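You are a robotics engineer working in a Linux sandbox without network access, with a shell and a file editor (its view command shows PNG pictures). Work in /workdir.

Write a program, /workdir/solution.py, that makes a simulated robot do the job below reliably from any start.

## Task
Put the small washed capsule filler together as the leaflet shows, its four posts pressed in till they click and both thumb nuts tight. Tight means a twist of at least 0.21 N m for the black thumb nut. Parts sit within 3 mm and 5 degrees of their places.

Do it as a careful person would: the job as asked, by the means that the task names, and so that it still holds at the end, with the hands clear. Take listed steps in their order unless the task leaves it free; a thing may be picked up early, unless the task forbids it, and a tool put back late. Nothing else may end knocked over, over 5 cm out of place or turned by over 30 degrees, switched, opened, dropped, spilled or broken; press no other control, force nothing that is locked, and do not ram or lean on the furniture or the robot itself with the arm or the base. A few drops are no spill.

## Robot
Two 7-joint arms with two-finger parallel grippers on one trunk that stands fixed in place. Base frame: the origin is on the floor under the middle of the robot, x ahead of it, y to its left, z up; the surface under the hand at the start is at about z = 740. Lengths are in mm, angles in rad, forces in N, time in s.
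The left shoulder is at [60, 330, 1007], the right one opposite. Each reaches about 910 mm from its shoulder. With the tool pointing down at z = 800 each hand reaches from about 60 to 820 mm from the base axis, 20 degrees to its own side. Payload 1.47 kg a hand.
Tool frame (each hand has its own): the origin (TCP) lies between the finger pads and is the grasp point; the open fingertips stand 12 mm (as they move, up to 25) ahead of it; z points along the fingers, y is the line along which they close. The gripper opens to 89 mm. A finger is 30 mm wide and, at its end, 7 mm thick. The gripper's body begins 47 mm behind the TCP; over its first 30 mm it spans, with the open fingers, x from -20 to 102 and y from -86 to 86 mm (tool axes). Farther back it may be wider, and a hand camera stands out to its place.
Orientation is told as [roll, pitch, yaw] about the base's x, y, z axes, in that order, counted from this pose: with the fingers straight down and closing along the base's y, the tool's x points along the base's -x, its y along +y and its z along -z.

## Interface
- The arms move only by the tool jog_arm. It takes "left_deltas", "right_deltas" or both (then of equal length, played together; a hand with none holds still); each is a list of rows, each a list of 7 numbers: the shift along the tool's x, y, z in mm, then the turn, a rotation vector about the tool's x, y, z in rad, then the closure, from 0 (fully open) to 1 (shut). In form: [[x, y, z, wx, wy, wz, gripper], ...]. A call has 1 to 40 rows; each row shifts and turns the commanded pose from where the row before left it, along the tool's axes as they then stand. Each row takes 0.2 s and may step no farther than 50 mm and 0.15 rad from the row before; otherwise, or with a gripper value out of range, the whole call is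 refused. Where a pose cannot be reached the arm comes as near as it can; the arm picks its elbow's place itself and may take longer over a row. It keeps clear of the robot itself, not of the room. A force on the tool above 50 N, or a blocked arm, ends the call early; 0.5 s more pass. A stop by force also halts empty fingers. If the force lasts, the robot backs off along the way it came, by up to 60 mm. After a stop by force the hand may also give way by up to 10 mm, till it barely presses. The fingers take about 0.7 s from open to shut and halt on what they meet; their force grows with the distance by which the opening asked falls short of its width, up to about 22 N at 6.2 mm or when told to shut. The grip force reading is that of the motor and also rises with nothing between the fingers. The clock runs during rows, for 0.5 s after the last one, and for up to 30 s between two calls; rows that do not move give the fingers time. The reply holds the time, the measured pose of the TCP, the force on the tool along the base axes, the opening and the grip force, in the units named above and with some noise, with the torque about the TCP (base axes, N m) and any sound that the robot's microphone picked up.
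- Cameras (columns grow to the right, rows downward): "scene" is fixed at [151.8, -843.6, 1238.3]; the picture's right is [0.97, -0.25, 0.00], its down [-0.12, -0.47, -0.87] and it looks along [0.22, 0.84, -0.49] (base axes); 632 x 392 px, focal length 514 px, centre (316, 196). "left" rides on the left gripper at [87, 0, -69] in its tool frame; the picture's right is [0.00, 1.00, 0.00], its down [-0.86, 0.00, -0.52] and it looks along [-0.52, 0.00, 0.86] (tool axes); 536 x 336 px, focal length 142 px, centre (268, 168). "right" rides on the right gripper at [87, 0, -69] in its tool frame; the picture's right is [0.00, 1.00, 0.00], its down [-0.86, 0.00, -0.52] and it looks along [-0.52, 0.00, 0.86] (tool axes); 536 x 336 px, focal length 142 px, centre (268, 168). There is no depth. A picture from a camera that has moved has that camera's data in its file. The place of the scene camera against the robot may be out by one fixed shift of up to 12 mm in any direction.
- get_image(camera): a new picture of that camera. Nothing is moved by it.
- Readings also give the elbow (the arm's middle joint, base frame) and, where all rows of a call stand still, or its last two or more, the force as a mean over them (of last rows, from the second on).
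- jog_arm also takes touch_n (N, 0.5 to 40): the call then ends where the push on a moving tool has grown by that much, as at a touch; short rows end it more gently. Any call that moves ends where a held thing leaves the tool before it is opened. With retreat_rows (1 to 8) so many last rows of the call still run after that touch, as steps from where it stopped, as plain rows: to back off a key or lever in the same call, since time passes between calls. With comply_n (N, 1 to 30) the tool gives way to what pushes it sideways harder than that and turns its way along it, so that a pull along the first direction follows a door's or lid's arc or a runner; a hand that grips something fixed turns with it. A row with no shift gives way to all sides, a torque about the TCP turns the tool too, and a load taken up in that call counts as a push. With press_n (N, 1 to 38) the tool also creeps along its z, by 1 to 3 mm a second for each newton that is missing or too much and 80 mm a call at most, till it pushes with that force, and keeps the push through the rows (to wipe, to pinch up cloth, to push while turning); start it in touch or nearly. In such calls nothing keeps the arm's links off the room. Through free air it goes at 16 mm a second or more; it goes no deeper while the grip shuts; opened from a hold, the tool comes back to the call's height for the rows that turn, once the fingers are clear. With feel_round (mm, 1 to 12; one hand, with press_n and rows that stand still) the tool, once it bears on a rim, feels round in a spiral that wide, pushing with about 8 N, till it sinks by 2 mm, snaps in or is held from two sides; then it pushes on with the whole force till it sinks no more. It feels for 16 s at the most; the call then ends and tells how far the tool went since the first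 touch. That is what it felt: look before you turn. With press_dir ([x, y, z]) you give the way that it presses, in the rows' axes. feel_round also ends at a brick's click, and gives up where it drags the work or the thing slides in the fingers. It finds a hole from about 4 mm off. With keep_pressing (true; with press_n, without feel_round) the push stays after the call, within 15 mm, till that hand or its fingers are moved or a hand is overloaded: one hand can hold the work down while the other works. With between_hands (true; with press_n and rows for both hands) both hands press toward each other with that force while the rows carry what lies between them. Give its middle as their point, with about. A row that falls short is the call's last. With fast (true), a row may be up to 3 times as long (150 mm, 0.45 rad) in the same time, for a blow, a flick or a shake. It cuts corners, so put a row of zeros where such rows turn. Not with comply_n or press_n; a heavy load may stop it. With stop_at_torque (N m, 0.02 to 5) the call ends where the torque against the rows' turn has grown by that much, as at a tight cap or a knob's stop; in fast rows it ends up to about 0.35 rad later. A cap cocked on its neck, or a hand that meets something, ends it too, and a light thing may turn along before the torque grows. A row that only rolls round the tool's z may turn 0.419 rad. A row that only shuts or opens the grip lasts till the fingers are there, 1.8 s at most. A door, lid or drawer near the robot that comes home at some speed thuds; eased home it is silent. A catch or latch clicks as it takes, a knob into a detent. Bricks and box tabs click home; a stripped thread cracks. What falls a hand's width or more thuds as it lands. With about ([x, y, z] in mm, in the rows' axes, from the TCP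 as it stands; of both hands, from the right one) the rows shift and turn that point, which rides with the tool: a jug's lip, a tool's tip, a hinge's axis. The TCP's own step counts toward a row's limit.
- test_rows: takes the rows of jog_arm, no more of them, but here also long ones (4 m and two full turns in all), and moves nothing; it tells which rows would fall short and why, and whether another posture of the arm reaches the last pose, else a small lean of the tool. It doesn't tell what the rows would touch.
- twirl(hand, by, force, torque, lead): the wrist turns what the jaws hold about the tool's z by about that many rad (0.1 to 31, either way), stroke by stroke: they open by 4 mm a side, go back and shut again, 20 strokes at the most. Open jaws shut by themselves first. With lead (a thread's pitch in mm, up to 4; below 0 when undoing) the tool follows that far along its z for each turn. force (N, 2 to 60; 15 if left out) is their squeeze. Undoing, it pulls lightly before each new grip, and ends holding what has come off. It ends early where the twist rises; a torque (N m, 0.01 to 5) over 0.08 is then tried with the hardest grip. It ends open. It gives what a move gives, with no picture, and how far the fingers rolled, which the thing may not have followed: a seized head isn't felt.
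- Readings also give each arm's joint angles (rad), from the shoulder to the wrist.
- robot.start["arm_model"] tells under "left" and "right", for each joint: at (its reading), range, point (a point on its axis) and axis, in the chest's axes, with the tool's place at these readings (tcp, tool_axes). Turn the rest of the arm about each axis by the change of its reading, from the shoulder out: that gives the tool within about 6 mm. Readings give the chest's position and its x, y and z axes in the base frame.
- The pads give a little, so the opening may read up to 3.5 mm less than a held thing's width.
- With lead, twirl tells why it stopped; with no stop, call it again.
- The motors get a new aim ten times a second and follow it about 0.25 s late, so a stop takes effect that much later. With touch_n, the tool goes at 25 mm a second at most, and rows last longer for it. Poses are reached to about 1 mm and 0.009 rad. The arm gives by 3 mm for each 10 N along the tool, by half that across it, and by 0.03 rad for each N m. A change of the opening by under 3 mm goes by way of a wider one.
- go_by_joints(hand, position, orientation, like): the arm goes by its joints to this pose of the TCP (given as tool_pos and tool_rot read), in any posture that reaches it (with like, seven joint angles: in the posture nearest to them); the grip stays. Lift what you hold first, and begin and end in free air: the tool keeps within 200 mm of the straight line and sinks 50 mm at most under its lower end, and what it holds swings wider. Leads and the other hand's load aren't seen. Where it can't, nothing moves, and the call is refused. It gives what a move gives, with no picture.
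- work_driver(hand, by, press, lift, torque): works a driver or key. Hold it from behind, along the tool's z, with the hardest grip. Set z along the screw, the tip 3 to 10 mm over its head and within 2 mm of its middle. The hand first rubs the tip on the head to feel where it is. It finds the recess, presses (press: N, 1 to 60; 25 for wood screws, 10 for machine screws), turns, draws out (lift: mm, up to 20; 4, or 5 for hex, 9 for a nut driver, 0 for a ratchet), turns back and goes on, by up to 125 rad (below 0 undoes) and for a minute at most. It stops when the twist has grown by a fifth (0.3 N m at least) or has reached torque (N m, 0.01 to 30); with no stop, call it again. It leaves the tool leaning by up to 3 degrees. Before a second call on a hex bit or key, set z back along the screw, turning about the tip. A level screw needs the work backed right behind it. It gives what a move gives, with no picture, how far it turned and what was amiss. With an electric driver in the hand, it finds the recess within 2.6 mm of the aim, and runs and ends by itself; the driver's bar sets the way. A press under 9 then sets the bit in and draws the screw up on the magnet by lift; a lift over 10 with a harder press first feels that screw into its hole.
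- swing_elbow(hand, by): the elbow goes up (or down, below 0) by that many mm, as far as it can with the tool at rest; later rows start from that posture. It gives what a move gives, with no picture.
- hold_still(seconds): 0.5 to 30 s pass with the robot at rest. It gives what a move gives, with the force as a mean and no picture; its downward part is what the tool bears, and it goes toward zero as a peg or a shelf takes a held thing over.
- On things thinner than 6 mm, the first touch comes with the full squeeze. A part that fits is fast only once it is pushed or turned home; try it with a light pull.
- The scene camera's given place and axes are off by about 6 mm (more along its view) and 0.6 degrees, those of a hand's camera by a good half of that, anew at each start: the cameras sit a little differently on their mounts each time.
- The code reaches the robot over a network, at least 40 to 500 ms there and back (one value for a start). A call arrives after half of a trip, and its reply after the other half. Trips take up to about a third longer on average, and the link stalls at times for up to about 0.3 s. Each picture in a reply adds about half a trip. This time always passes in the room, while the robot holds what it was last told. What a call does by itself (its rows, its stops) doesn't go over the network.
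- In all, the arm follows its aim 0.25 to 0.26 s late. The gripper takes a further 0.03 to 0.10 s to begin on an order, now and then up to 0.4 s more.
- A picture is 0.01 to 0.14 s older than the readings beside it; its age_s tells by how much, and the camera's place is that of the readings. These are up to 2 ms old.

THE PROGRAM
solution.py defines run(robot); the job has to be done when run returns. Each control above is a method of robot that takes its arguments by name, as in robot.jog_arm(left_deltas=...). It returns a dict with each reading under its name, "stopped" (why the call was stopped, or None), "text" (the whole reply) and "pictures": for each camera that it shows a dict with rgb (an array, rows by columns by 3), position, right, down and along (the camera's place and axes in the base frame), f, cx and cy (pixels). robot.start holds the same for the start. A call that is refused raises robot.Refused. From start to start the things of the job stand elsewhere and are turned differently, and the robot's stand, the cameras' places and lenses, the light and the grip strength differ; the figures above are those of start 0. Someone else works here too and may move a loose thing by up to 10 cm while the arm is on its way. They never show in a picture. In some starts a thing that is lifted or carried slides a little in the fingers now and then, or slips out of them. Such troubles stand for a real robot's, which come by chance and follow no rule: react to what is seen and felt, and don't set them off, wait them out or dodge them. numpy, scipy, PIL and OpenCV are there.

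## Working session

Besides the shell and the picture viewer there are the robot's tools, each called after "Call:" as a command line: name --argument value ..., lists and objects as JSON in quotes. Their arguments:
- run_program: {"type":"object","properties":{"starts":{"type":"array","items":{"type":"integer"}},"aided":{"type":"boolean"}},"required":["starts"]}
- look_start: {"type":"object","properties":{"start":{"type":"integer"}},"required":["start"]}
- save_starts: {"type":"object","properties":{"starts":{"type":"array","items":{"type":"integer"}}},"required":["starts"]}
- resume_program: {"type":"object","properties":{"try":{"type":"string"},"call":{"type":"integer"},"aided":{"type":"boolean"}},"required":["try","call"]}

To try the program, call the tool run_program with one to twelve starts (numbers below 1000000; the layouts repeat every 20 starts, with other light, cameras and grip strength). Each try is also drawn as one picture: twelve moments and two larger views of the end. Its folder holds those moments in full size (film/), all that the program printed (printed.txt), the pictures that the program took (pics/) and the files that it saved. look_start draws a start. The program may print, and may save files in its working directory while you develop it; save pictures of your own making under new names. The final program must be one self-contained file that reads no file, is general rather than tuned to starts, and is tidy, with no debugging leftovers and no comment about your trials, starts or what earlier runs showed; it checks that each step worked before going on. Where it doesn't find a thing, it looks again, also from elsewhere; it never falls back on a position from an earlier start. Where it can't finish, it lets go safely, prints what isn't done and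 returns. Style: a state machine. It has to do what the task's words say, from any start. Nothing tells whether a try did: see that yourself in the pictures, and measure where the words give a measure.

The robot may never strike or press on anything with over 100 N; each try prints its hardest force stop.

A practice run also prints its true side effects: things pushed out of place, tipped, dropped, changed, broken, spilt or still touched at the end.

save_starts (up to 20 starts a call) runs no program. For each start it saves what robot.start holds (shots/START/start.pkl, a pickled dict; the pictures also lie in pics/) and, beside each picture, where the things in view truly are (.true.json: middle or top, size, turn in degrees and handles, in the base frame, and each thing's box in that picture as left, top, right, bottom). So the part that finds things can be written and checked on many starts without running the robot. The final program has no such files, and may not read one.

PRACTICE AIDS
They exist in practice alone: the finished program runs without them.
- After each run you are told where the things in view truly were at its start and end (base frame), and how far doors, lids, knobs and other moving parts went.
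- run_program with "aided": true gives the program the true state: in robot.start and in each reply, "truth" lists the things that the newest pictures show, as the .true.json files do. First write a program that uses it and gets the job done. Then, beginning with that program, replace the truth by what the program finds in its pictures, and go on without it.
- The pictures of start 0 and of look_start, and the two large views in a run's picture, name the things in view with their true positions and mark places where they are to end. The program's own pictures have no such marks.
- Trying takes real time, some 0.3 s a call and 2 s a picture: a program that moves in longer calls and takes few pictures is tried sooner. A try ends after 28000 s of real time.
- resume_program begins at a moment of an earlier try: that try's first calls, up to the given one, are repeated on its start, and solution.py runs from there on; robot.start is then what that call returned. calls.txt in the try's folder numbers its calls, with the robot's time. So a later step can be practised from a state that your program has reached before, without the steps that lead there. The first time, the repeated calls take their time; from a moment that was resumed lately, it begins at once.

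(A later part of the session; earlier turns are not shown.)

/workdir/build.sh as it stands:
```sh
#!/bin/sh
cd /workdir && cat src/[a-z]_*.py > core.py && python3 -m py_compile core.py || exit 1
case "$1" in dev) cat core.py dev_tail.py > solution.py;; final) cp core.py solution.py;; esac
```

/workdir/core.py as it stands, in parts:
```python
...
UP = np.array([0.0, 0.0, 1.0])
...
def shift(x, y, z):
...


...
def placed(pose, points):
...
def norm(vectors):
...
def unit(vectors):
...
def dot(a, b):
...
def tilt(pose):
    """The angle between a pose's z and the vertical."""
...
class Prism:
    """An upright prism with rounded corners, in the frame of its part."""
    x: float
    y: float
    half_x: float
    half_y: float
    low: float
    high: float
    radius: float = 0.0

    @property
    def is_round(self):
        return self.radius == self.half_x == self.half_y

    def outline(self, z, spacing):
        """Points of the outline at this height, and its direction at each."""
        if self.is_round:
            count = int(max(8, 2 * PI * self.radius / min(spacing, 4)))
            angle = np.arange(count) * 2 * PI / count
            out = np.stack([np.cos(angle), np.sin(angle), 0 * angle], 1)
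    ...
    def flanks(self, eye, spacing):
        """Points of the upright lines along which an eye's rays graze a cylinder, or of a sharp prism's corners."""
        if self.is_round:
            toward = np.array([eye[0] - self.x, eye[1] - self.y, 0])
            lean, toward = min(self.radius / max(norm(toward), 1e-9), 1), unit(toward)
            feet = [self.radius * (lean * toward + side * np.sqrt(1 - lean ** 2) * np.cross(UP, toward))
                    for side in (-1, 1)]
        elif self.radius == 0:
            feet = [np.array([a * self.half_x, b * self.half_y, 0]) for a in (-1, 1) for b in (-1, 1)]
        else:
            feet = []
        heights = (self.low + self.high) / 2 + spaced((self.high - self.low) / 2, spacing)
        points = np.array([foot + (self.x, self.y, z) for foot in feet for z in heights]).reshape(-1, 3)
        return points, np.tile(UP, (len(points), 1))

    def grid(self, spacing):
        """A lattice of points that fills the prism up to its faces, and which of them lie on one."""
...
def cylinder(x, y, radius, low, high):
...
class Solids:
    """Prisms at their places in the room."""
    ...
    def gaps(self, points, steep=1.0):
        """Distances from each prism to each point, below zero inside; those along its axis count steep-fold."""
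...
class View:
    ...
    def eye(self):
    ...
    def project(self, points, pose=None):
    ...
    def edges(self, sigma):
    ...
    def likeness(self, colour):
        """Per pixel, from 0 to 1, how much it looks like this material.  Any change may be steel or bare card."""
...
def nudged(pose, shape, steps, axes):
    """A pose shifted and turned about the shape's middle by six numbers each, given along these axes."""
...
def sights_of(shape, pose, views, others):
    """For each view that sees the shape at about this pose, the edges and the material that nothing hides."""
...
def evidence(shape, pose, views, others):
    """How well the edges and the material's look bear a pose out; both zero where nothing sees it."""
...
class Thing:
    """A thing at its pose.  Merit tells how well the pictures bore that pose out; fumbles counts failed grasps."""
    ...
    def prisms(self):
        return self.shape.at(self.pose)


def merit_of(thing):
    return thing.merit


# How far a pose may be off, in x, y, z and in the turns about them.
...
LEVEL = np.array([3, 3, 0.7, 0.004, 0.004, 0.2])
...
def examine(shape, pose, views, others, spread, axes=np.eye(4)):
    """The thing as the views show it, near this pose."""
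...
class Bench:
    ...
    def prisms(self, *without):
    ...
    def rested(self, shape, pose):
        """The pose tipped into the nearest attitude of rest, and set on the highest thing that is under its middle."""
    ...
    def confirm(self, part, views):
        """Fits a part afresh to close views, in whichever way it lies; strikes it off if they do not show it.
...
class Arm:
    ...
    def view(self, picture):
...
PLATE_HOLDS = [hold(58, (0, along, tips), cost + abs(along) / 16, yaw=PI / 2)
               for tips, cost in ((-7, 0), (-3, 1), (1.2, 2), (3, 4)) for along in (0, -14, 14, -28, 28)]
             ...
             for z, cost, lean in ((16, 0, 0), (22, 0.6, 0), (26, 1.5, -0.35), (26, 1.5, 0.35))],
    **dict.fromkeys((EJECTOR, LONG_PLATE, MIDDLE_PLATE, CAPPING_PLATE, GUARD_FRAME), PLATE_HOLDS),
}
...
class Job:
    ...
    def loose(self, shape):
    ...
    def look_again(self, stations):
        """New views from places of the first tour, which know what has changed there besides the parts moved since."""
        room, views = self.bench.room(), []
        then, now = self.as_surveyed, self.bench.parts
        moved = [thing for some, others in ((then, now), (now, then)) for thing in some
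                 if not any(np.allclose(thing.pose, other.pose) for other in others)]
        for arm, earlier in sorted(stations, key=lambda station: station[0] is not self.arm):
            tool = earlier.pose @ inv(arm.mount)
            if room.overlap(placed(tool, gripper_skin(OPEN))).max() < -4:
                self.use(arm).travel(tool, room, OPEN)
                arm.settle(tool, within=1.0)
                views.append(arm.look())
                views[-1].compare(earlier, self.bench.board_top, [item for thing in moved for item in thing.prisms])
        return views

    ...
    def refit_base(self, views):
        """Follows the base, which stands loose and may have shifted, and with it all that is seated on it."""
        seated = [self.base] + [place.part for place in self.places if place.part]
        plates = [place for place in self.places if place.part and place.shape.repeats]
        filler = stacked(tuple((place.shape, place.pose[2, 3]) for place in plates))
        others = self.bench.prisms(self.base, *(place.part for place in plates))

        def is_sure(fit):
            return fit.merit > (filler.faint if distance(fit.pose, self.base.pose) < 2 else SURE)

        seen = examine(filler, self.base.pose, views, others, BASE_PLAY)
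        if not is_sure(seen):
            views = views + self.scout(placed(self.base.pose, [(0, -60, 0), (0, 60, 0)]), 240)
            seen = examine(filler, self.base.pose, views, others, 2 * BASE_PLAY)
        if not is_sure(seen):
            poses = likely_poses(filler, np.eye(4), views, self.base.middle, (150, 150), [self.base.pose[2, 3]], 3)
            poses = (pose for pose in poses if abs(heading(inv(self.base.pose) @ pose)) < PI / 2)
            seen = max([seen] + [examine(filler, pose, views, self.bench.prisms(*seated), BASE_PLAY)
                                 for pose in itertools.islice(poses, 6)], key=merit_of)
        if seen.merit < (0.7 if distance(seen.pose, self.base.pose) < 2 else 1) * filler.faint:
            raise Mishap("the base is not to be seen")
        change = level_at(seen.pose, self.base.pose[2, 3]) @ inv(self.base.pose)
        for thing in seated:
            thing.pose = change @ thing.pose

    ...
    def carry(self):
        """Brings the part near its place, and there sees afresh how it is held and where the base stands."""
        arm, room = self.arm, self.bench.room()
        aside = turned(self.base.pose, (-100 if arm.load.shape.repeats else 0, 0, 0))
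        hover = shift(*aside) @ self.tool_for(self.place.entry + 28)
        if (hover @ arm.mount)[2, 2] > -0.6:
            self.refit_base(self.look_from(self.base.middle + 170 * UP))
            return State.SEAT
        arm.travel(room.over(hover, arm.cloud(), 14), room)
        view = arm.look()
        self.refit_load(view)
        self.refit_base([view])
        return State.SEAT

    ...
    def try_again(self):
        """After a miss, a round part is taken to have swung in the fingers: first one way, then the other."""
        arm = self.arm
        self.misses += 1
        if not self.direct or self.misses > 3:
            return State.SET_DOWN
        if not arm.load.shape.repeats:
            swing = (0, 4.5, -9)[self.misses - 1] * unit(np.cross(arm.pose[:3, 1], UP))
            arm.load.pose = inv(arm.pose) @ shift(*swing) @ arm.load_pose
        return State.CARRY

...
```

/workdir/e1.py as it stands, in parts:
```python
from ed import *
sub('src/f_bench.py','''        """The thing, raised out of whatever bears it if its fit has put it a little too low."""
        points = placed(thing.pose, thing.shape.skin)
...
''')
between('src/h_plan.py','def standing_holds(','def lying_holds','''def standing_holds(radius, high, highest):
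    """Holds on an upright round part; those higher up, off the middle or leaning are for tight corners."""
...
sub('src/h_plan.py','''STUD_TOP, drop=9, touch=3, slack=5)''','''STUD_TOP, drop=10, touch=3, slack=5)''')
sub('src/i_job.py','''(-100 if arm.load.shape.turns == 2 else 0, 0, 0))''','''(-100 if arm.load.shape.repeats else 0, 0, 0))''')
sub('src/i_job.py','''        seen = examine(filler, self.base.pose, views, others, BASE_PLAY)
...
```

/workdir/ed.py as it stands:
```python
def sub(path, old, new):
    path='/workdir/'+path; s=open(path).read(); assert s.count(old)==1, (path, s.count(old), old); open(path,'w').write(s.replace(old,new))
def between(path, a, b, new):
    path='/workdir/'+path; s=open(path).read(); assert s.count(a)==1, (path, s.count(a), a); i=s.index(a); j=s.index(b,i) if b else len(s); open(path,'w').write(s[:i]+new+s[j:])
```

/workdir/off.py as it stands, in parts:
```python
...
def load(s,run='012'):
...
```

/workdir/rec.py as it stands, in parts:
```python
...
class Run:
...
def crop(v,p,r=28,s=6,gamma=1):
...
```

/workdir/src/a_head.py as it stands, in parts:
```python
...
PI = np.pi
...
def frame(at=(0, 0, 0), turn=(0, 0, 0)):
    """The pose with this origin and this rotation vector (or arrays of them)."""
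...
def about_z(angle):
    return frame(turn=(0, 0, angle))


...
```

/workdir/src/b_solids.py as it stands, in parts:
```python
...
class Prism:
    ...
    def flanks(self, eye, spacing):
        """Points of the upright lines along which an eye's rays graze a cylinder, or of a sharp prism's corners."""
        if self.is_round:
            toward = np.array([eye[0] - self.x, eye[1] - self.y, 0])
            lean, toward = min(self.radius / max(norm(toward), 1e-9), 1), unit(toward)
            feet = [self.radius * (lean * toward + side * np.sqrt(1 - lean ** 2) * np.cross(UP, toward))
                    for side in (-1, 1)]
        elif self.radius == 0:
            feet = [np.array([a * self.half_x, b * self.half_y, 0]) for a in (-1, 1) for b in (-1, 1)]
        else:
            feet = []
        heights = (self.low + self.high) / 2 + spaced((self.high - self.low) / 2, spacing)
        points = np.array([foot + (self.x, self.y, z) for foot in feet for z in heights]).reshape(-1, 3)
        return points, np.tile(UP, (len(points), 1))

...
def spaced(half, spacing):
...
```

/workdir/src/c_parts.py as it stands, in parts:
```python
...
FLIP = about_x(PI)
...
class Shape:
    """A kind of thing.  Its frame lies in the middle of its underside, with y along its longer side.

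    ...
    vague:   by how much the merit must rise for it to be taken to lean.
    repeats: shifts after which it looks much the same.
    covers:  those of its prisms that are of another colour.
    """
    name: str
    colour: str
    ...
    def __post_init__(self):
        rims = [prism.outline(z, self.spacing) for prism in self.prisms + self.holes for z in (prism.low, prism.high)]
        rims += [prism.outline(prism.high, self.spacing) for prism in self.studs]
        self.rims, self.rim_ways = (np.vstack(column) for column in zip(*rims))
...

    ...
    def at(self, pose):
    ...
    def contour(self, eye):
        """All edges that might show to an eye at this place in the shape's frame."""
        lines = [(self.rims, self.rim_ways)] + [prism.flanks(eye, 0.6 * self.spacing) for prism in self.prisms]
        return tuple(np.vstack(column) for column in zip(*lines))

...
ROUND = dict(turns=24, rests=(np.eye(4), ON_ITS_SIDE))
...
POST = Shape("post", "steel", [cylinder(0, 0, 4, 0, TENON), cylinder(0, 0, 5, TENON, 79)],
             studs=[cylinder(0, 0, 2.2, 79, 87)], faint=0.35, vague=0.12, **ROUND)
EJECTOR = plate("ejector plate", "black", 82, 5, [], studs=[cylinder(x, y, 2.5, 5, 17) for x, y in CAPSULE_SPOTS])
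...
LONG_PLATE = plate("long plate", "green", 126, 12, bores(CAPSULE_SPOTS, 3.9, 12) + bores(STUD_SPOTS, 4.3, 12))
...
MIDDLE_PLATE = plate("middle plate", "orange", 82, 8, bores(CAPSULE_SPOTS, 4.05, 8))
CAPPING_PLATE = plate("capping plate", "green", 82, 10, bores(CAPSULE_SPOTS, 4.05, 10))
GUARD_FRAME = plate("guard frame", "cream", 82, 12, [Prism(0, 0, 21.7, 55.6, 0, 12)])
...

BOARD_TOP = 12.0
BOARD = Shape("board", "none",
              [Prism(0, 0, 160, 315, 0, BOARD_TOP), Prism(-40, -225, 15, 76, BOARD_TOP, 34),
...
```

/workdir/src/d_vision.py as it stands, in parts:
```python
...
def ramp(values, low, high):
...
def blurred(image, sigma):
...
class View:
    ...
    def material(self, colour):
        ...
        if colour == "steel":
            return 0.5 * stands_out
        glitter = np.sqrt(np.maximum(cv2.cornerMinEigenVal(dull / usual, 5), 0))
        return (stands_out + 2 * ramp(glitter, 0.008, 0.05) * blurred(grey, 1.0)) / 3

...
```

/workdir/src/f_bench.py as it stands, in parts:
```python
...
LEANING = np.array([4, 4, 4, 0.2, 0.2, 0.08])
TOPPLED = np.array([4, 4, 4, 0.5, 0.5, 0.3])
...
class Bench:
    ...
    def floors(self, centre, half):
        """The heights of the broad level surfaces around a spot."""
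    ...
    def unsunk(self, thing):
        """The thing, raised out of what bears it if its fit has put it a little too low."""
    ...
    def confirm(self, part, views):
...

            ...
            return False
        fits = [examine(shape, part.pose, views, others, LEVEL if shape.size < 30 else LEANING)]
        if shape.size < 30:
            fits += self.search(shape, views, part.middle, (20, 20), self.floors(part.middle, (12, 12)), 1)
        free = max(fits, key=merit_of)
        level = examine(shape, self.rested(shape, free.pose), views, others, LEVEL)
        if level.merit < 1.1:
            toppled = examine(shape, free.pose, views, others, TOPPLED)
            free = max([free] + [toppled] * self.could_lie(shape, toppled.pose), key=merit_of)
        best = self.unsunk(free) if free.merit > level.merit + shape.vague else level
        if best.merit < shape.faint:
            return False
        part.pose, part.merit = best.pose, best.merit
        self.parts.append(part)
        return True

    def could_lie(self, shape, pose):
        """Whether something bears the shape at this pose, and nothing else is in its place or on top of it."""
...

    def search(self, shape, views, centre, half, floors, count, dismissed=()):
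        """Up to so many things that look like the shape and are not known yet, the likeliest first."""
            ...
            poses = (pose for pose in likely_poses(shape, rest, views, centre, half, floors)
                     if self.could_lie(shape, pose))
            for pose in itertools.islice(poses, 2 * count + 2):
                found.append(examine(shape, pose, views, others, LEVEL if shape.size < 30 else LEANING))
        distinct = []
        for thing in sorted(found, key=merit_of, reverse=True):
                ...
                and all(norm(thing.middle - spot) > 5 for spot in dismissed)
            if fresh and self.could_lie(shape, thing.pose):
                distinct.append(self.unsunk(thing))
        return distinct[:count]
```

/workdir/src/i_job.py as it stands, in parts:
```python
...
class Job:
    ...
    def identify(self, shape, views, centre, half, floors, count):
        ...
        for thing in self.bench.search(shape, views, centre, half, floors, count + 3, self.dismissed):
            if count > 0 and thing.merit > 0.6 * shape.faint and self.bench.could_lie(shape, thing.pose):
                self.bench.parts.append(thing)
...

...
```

View /workdir/v/a.png

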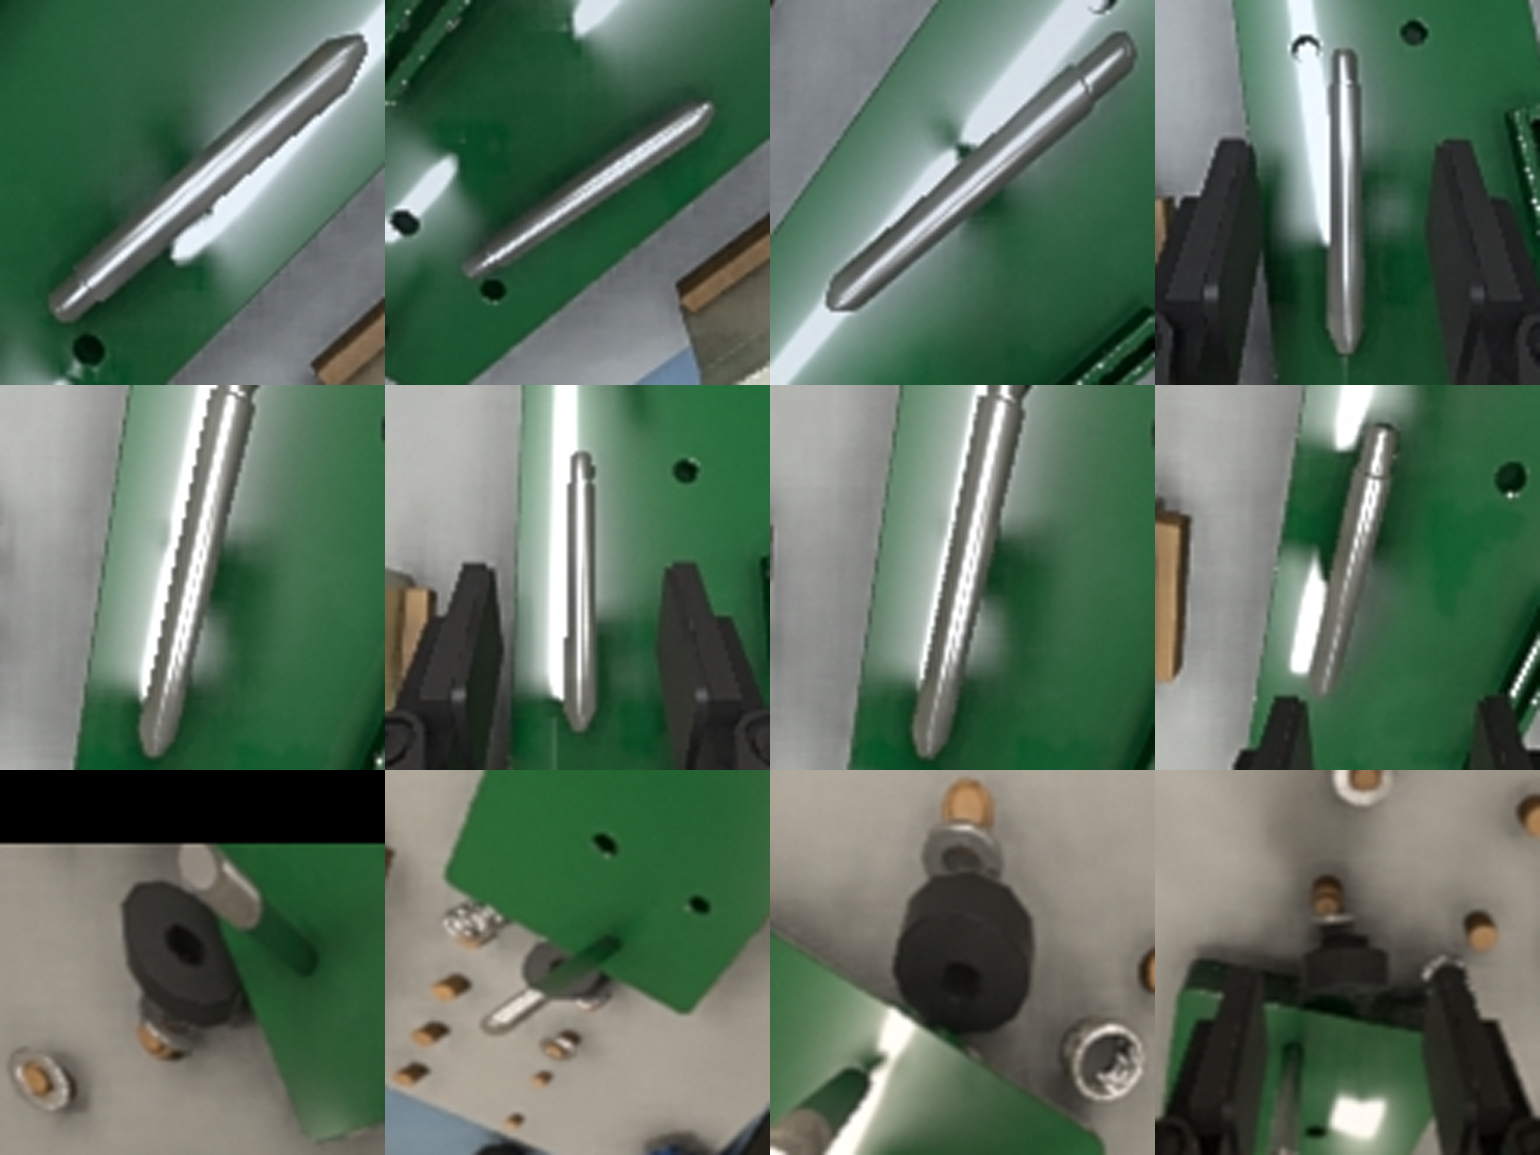

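```bash
cd /workdir && python3 - <<'E'
from ed import *
import re
sub('src/b_solids.py','''    """An upright prism with rounded corners, in the frame of its part."""''','''    """An upright prism with rounded corners, in the frame of its part.  A round one may flare out toward its foot."""''')
sub('src/b_solids.py','''    radius: float = 0.0

''','''    radius: float = 0.0
    flare: float = 0.0

''')
sub('src/b_solids.py','''        points = np.array([foot + (self.x, self.y, z) for foot in feet for z in heights]).reshape(-1, 3)
        return points, np.tile(UP, (len(points), 1))
''','''        ways = [UP - unit(foot) * self.flare / (self.high - self.low) for foot in feet]
        points = [foot + (self.x, self.y, self.high) + (z - self.high) * way
                  for foot, way in zip(feet, ways) for z in heights]
        return np.reshape(points, (-1, 3)), np.repeat(np.reshape(ways, (-1, 3)), len(heights), 0)
''')
sub('src/c_parts.py','''        lines = [(self.rims, self.rim_ways)] + [prism.flanks(eye, 0.6 * self.spacing) for prism in self.prisms]
''','''        flanked = self.prisms + [prism for prism in self.studs if prism.flare]
        lines = [(self.rims, self.rim_ways)] + [prism.flanks(eye, 0.6 * self.spacing) for prism in flanked]
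''')
sub('src/c_parts.py','''             studs=[cylinder(0, 0, 2.2, 79, 87)], faint=0.35, vague=0.12, **ROUND)''','''             studs=[replace(cylinder(0, 0, 2.2, 79, 87), flare=2.8)], spacing=4, faint=0.35, vague=0.12,
             repeats=(shift(0, 0, 87) @ FLIP,), **ROUND)''')
sub('src/c_parts.py','''    repeats: shifts after which it looks much the same.''','''    repeats: moves after which it looks much the same.''')
sub('src/c_parts.py','''BOARD_TOP = 12.0
''','''PLATES = (EJECTOR, LONG_PLATE, MIDDLE_PLATE, CAPPING_PLATE, GUARD_FRAME)

BOARD_TOP = 12.0
''')
sub('src/h_plan.py','dict.fromkeys((EJECTOR, LONG_PLATE, MIDDLE_PLATE, CAPPING_PLATE, GUARD_FRAME), PLATE_HOLDS)','dict.fromkeys(PLATES, PLATE_HOLDS)')
sub('src/i_job.py','if place.part and place.shape.repeats]','if place.part and place.shape in PLATES]')
sub('src/i_job.py','-100 if arm.load.shape.repeats else 0','-100 if arm.load.shape in PLATES else 0')
sub('src/i_job.py','if not arm.load.shape.repeats:','if arm.load.shape not in PLATES:')
sub('src/i_job.py','''        moved = [thing for some, others in ((then, now), (now, then)) for thing in some
                 if not any(np.allclose(thing.pose, other.pose) for other in others)]
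''','''        moved = [thing for some, others in ((then, now), (now, then)) for thing in some
                 if not any(thing.is_about_at(other) for other in others)]
''')
sub('src/f_bench.py','''        return self.shape.at(self.pose)

''','''        return self.shape.at(self.pose)

    def is_about_at(self, other):
        points = self.shape.bulk
        return other.shape is self.shape and norm(placed(self.pose, points) - placed(other.pose, points)).max() < 4

''')
E
./build.sh dev; cat > t9.py <<'E'
# lying post: convergence and direction
from rec import *
import core, time
CASES=[]
for run,job,sets,p,ang in (('028_start1001',123,[(119,122),(149,151),(165,167)],(457,36.6,774.7),None),('028_start1007',134,[(138,140),(143,146)],(464,29.3,774.7),None)):
    R=Run(run); J=R.job(job); part=min(J.loose(POST),key=lambda q:norm(q.middle-p)); J.bench.parts.remove(part)
    allv=[R.view(n,J) for s in sets for n in s]
    pose=J.bench.rested(POST,part.pose); t=examine(POST,pose,allv,J.bench.prisms(),LEVEL)
    print(run,t.middle,t.pose[:3,2],t.merit,[x['yaw'] for x in allv[0].truth if norm(np.array(x['centre'])-p)<3])
    for s in sets: CASES.append((J,[R.view(n,J) for n in s],t.pose))
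rng=np.random.default_rng(0)
for J,V,P in CASES:
    O=J.bench.prisms(); F=P@POST.repeats[0]
    print('ev',np.array(evidence(POST,P,V,O)),'flip',np.array(evidence(POST,F,V,O)),end=' | ')
    for k in range(6):
        q=nudged(P if k%2 else F,POST,rng.normal(0,1,6)*(2.5,2.5,0,0,0,.06),np.eye(4)); part=Thing(POST,q); J.bench.parts.append(part)
        ok=J.bench.confirm(part,V)
        if ok: J.bench.parts.remove(part)
        print(f"{norm(part.middle-placed(P,POST.middle)):.1f}{'' if dot(part.pose[:3,2],P[:3,2])>0 else 'F'}{'' if ok else 'X'}/{part.merit:.2f}",end=' ')
    print()
E
OMP_NUM_THREADS=1 python3 t9.py
```

```text
028_start1001 [457.38  36.91 774.12] [0.14 0.99 0.  ] 0.4357545680739888 [-8.0]
028_start1007 [464.08  29.72 773.83] [-0.  1.  0.] 0.4159795821607133 [0.0]
ev [0.24 0.32] flip [0.17 0.33] | 1.8/0.57 1.7/0.58 1.8/0.58 1.9/0.57 1.8/0.57 1.7/0.58 
ev [0.2  0.14] flip [0.14 0.17] | 7.3F/0.35 6.1/0.40 7.2F/0.35 6.4/0.38 3.1FX/0.00 6.3/0.38 
ev [0.17 0.1 ] flip [0.06 0.11] | 7.6F/0.44 5.0X/0.00 6.9F/0.38 4.0X/0.00 1.5FX/0.00 2.7X/0.00 
ev [0.25 0.14] flip [0.17 0.15] | 5.7FX/0.00 2.9/0.36 2.9FX/0.00 2.8/0.36 3.4FX/0.00 2.7/0.36 
ev [0.29 0.16] flip [0.22 0.17] | 0.8F/0.40 0.1/0.44 0.7F/0.40 0.1/0.45 0.7F/0.40 0.1/0.44 
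```

```bash
cd /workdir && cat > /tmp/v.py <<'E'
exec(open('/workdir/t9.py').read().split('rng=')[0])
ims=[]
for J,V,P in CASES[:4]:
  for v in V[:1] if J is CASES[0][0] else V:
    p=placed(P,POST.middle); u=v.project(p); r=55; s=3.5
    a=crop(v,p,r,s); S=sights_of(POST,P,[v],J.bench.prisms())[0]
    b=a.copy()
    for q in v.project(placed(P,S.points)): cv2.circle(b,tuple(np.round(((q-u.round()+r+.5)*s-.5)).astype(int).tolist()),1,(255,0,0),-1)
    keep=v.rgb; v.rgb=np.repeat(255*v.likeness('steel')[...,None]*2,3,2).astype(np.float32); c=crop(v,p,r,s)
    e=norm(v.edges(0.7)); v.rgb=np.repeat(255*e[...,None],3,2).astype(np.float32); d=crop(v,p,r,s); v.rgb=keep
    ims+=[b,np.nan_to_num(c),np.nan_to_num(d)]
grid([np.clip(i,0,255) for i in ims[:12]],'v/a.png',6,.7)
E
OMP_NUM_THREADS=1 PYTHONPATH=/workdir python3 /tmp/v.py 2>&1 | tail -3
```

```text
  File "/workdir/rec.py", line 2, in <module>
    import pickle, glob, re, sys, numpy as np, cv2, core
ModuleNotFoundError: No module named 'cv2'
```

View /workdir/v/a.png

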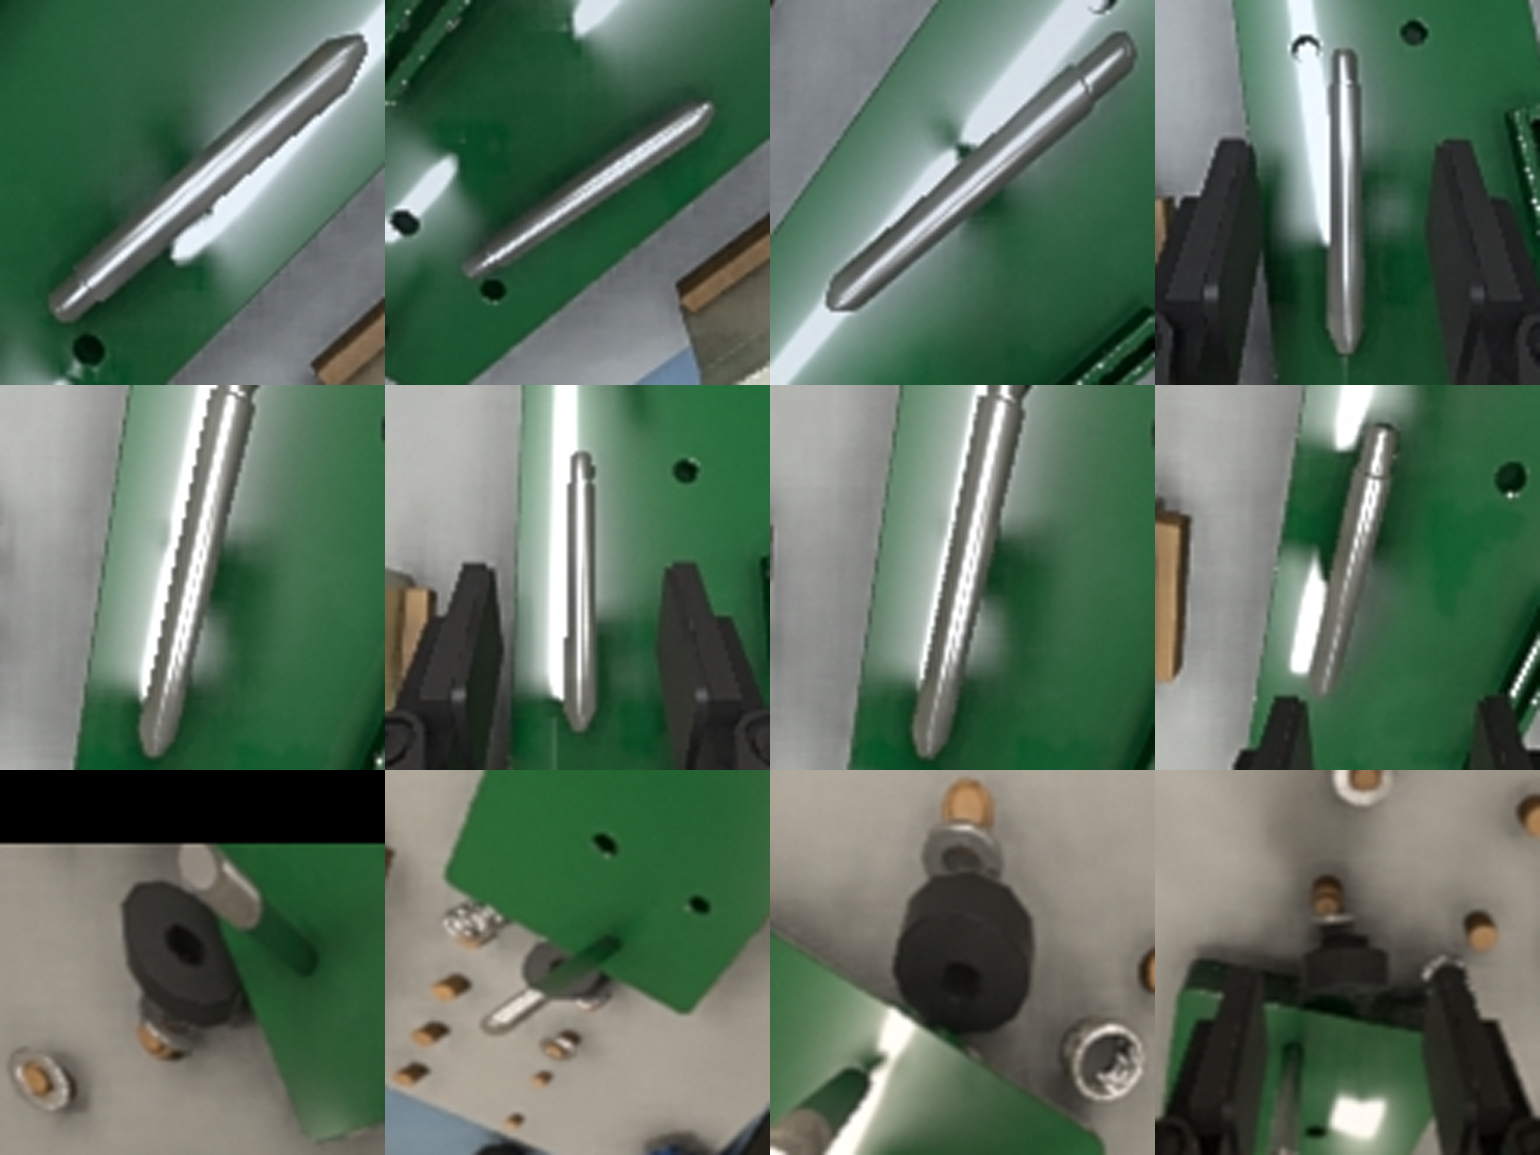

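```bash
cd /workdir && cp /tmp/v.py v1.py && OMP_NUM_THREADS=1 python3 v1.py 2>&1 | tail -3
```

```text
028_start1001 [457.38  36.91 774.12] [0.14 0.99 0.  ] 0.4357545680739888 [-8.0]
028_start1007 [464.08  29.72 773.83] [-0.  1.  0.] 0.4159795821607133 [0.0]
```

View /workdir/v/a.png

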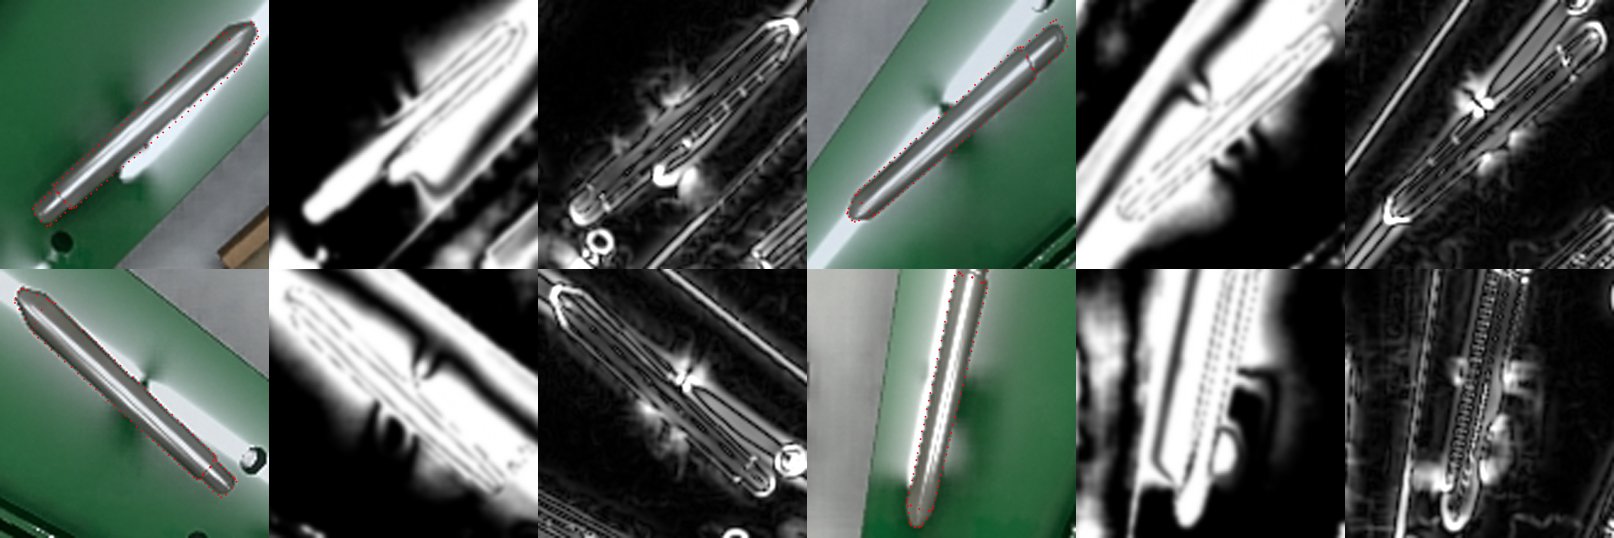

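```bash
cd /workdir && python3 - <<'E'
from ed import *
sub('src/b_solids.py','''        heights = (self.low + self.high) / 2 + spaced((self.high - self.low) / 2, spacing)
''','''        half = (self.high - self.low) / 2
        heights = self.low + half + spaced(half, max(spacing, half / 4))
''')
sub('src/d_vision.py','''            return 0.5 * stands_out
''','''            glare = np.maximum(ramp(1 - np.maximum(red, blue) / green, 0.02, 0.08), ramp(blurred(dull, 1.5), 200, 235))
            return 0.5 * stands_out * (1 - glare)
''')
sub('src/c_parts.py','spacing=4, faint=0.35','spacing=2.7, faint=0.35')
E
./build.sh dev; OMP_NUM_THREADS=1 python3 t9.py
```

```text
028_start1001 [457.44  36.97 774.08] [0.14 0.99 0.  ] 0.4977075086698078 [-8.0]
028_start1007 [464.1   29.71 774.  ] [0. 1. 0.] 0.5716880863692502 [0.0]
ev [0.23 0.29] flip [0.13 0.31] | 1.6/0.51 1.4/0.53 1.4/0.53 1.4/0.53 1.1/0.50 1.3/0.53 
ev [0.21 0.25] flip [0.09 0.28] | 6.8F/0.42 1.4/0.47 6.7F/0.44 0.7/0.47 6.4/0.40 1.4/0.47 
ev [0.18 0.27] flip [-0.01  0.31] | 5.8F/0.41 0.2/0.45 0.8F/0.44 0.2/0.45 5.8F/0.41 0.3/0.45 
ev [0.26 0.3 ] flip [0.12 0.34] | 0.7/0.57 0.7/0.57 0.7/0.57 0.8/0.57 0.7/0.57 0.7/0.59 
ev [0.26 0.32] flip [0.16 0.34] | 2.0F/0.56 1.2/0.59 1.9F/0.57 1.1/0.59 1.9F/0.56 0.1/0.58 
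```

```bash
cd /workdir && python3 - <<'E'
from ed import *
sub('src/c_parts.py','''        rims = [prism.outline(z, self.spacing) for prism in self.prisms + self.holes for z in (prism.low, prism.high)]
''','''        blended = [stud.low for stud in self.studs if stud.flare]
        rims = [prism.outline(z, self.spacing) for prism in self.prisms + self.holes for z in (prism.low, prism.high)
                if z not in blended]
''')
sub('src/c_parts.py',''' vague=0.12,
             repeats=(shift(0, 0, 87) @ FLIP,), **ROUND)''',''' vague=0.12, **ROUND)''')
sub('src/c_parts.py','repeats: moves after','repeats: shifts after')
sub('src/f_bench.py','''        best = self.unsunk(free) if free.merit > level.merit + shape.vague else level
''','''        best = self.unsunk(free) if free.merit > level.merit + shape.vague else level
        if shape is POST and tilt(best.pose) > 0.5:
            # Only the edges at its ends tell which way round a fallen post lies.
            both = [best, examine(shape, best.pose @ shift(0, 0, shape.height) @ FLIP, views, others, LEVEL)]
            best = max(both, key=lambda fit: evidence(shape, fit.pose, views, others)[0])
''')
sub('t9.py','P@POST.repeats[0]','P@shift(0,0,87)@FLIP')
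E
./build.sh dev; OMP_NUM_THREADS=1 python3 t9.py
```

```text
028_start1001 [457.44  36.88 774.01] [0.15 0.99 0.  ] 0.5408201996036546 [-8.0]
028_start1007 [464.1   29.73 774.08] [0. 1. 0.] 0.6087277360901525 [0.0]
ev [0.29 0.29] flip [0.17 0.31] | 1.6/0.57 1.5/0.59 1.3/0.59 1.4/0.59 1.6/0.59 1.5/0.59 
ev [0.25 0.25] flip [0.12 0.28] | 2.5F/0.62 5.2/0.67 3.5F/0.62 3.7/0.63 2.1/0.51 1.4/0.50 
ev [0.22 0.27] flip [-0.02  0.31] | 0.4/0.48 0.3/0.49 11.5F/0.49 0.3/0.50 0.4/0.51 0.4/0.50 
ev [0.29 0.3 ] flip [0.15 0.34] | 4.7F/0.70 0.6/0.63 3.2F/0.74 0.6/0.63 2.7F/0.74 0.6/0.63 
ev [0.3  0.32] flip [0.21 0.34] | 1.4/0.63 1.1/0.63 1.4/0.65 1.1/0.63 0.8/0.63 1.1/0.63 
```

```bash
cd /workdir && python3 - <<'E'
from ed import *
between('src/f_bench.py','    def could_lie(self, shape, pose):','    def search(self, shape','''    def could_lie(self, thing):
        """Whether the thing's middle is over what it touches, and nothing else is in its place or on top of it."""
        shape, middle = thing.shape, thing.middle
        near = Solids(self.prisms()).near(middle, shape.size + 5)
        outside = placed(thing.pose, shape.skin)
        touching = outside[Solids(self.prisms(self.leaflet)).near(middle, shape.size + 5).gaps(outside).min(0, initial=9) < 3]
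        ways = about_z(PI / 6 * np.arange(12))[:, :3, 0]
        borne = ((touching - middle) @ ways.T).max(0, initial=-9).min() > -4
        buried = near.heights([middle])[0] > outside[:, 2].max() + 4
        sunk = np.mean(near.gaps(placed(thing.pose, shape.bulk)).min(0, initial=0) < -1) > 0.06 * (1 + (shape.size > 30))
        taken = any(norm(part.middle - middle) < 0.6 * min(shape.size, part.shape.size) + 3
                    for part in self.parts if part.shape.size < 2 * shape.size)
        return bool(borne and not (buried or sunk or taken))

''')
sub('src/a_head.py','''    return frame(turn=(0, 0, angle))''','''    return frame(turn=np.multiply.outer(angle, UP))''')
sub('src/f_bench.py','if self.could_lie(shape, pose))','if self.could_lie(Thing(shape, pose)))')
sub('src/f_bench.py','''                found.append(examine(shape, pose, views, others, LEVEL if shape.size < 30 else LEANING))
''','''                level = examine(shape, pose, views, others, LEVEL)
                leaning = [examine(shape, level.pose, views, others, LEANING)] * (shape.size > 30)
                found += [level] + [self.unsunk(thing) for thing in leaning]
''')
sub('src/f_bench.py','''            if fresh and self.could_lie(shape, thing.pose):
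                distinct.append(self.unsunk(thing))''','''            if fresh and self.could_lie(thing):
                distinct.append(thing)''')
sub('src/f_bench.py','''                leaning = [examine(shape, level.pose, views, others, LEANING)] * (shape.size > 30)
                found += [level] + [self.unsunk(thing) for thing in leaning]
''','''                found.append(level)
                if shape.size > 30 and level.merit > 0.4 * shape.faint:
                    found.append(self.unsunk(examine(shape, level.pose, views, others, LEANING)))
''')
between('src/f_bench.py','        fits = [examine(shape, part.pose, views, others, LEVEL if','        if shape is POST and tilt(best','''        fits = [examine(shape, part.pose, views, others, LEVEL if shape.size < 30 else LEANING)]
        if shape.size < 30:
            fits += self.search(shape, views, part.middle, (20, 20), self.floors(part.middle, (12, 12)), 1)
        start = max(fits, key=merit_of).pose
        best = level = examine(shape, self.rested(shape, start), views, others, LEVEL)
        if level.merit < 1.1:
            fits.append(examine(shape, start, views, others, TOPPLED))
        for fit in map(self.unsunk, sorted(fits, key=merit_of)):
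            if fit.merit > level.merit + shape.vague and (self.could_lie(fit) or fit.merit > level.merit + 0.3):
                best = fit
''')
sub('src/i_job.py','self.bench.could_lie(shape, thing.pose)','self.bench.could_lie(thing)')
sub('t9.py',"/{part.merit:.2f}\"","/{part.merit:.2f}/{np.degrees(tilt(part.pose)):.0f}\"")
E
./build.sh dev; OMP_NUM_THREADS=1 python3 t9.py;  OMP_NUM_THREADS=1 python3 t8.py
```

```text
028_start1001 [457.44  36.88 774.01] [0.15 0.99 0.  ] 0.5408201996036546 [-8.0]
028_start1007 [464.1   29.73 774.08] [0. 1. 0.] 0.6087277360901525 [0.0]
ev [0.29 0.29] flip [0.17 0.31] | 1.6/0.57/90 1.5/0.59/90 1.3/0.59/90 1.4/0.59/90 1.6/0.59/90 1.5/0.59/90 
ev [0.25 0.25] flip [0.12 0.28] | 2.1/0.51/90 10.7/0.48/90 2.2/0.51/90 1.3/0.50/90 2.1/0.51/90 1.4/0.50/90 
ev [0.22 0.27] flip [-0.02  0.31] | 0.4/0.48/90 0.3/0.49/90 11.5F/0.49/90 0.3/0.50/90 0.4/0.51/90 0.4/0.50/90 
ev [0.29 0.3 ] flip [0.15 0.34] | 7.5/0.70/90 0.6/0.63/90 0.5/0.61/90 0.6/0.63/90 0.6/0.61/90 0.6/0.63/90 
ev [0.3  0.32] flip [0.21 0.34] | 1.4/0.63/90 1.1/0.63/90 1.4/0.65/90 1.1/0.63/90 0.8/0.63/90 1.1/0.63/90 
028_start1001 122 True 0.59 [456.79  36.54 775.23] 89.9 [([457.0, 37.0, 775.0], 90)] 1.3s
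028_start1001 151 True 0.39 [458.87  30.05 767.61] 90.0 [([457.0, 37.0, 775.0], 90)] 1.2s
028_start1007 140 True 0.63 [464.05  29.46 774.68] 90.0 [([464.0, 29.0, 775.0], 90)] 2.0s
028_start1007 146 True 0.63 [465.28  29.82 773.88] 90.0 [([464.0, 29.0, 775.0], 90)] 2.0s
028_start1012 133 True 0.57 [461.6  -12.57 805.32] 4.8 [([461.0, -13.0, 803.0], 5)] 1.4s
028_start1005 121 True 1.34 [ 623.38 -290.03  777.  ] 7.6 [([624.0, -290.0, 777.0], 8)] 1.6s
028_start1008 202 True 1.05 [435.73 -83.64 762.76] 7.1 [] 1.9s
```

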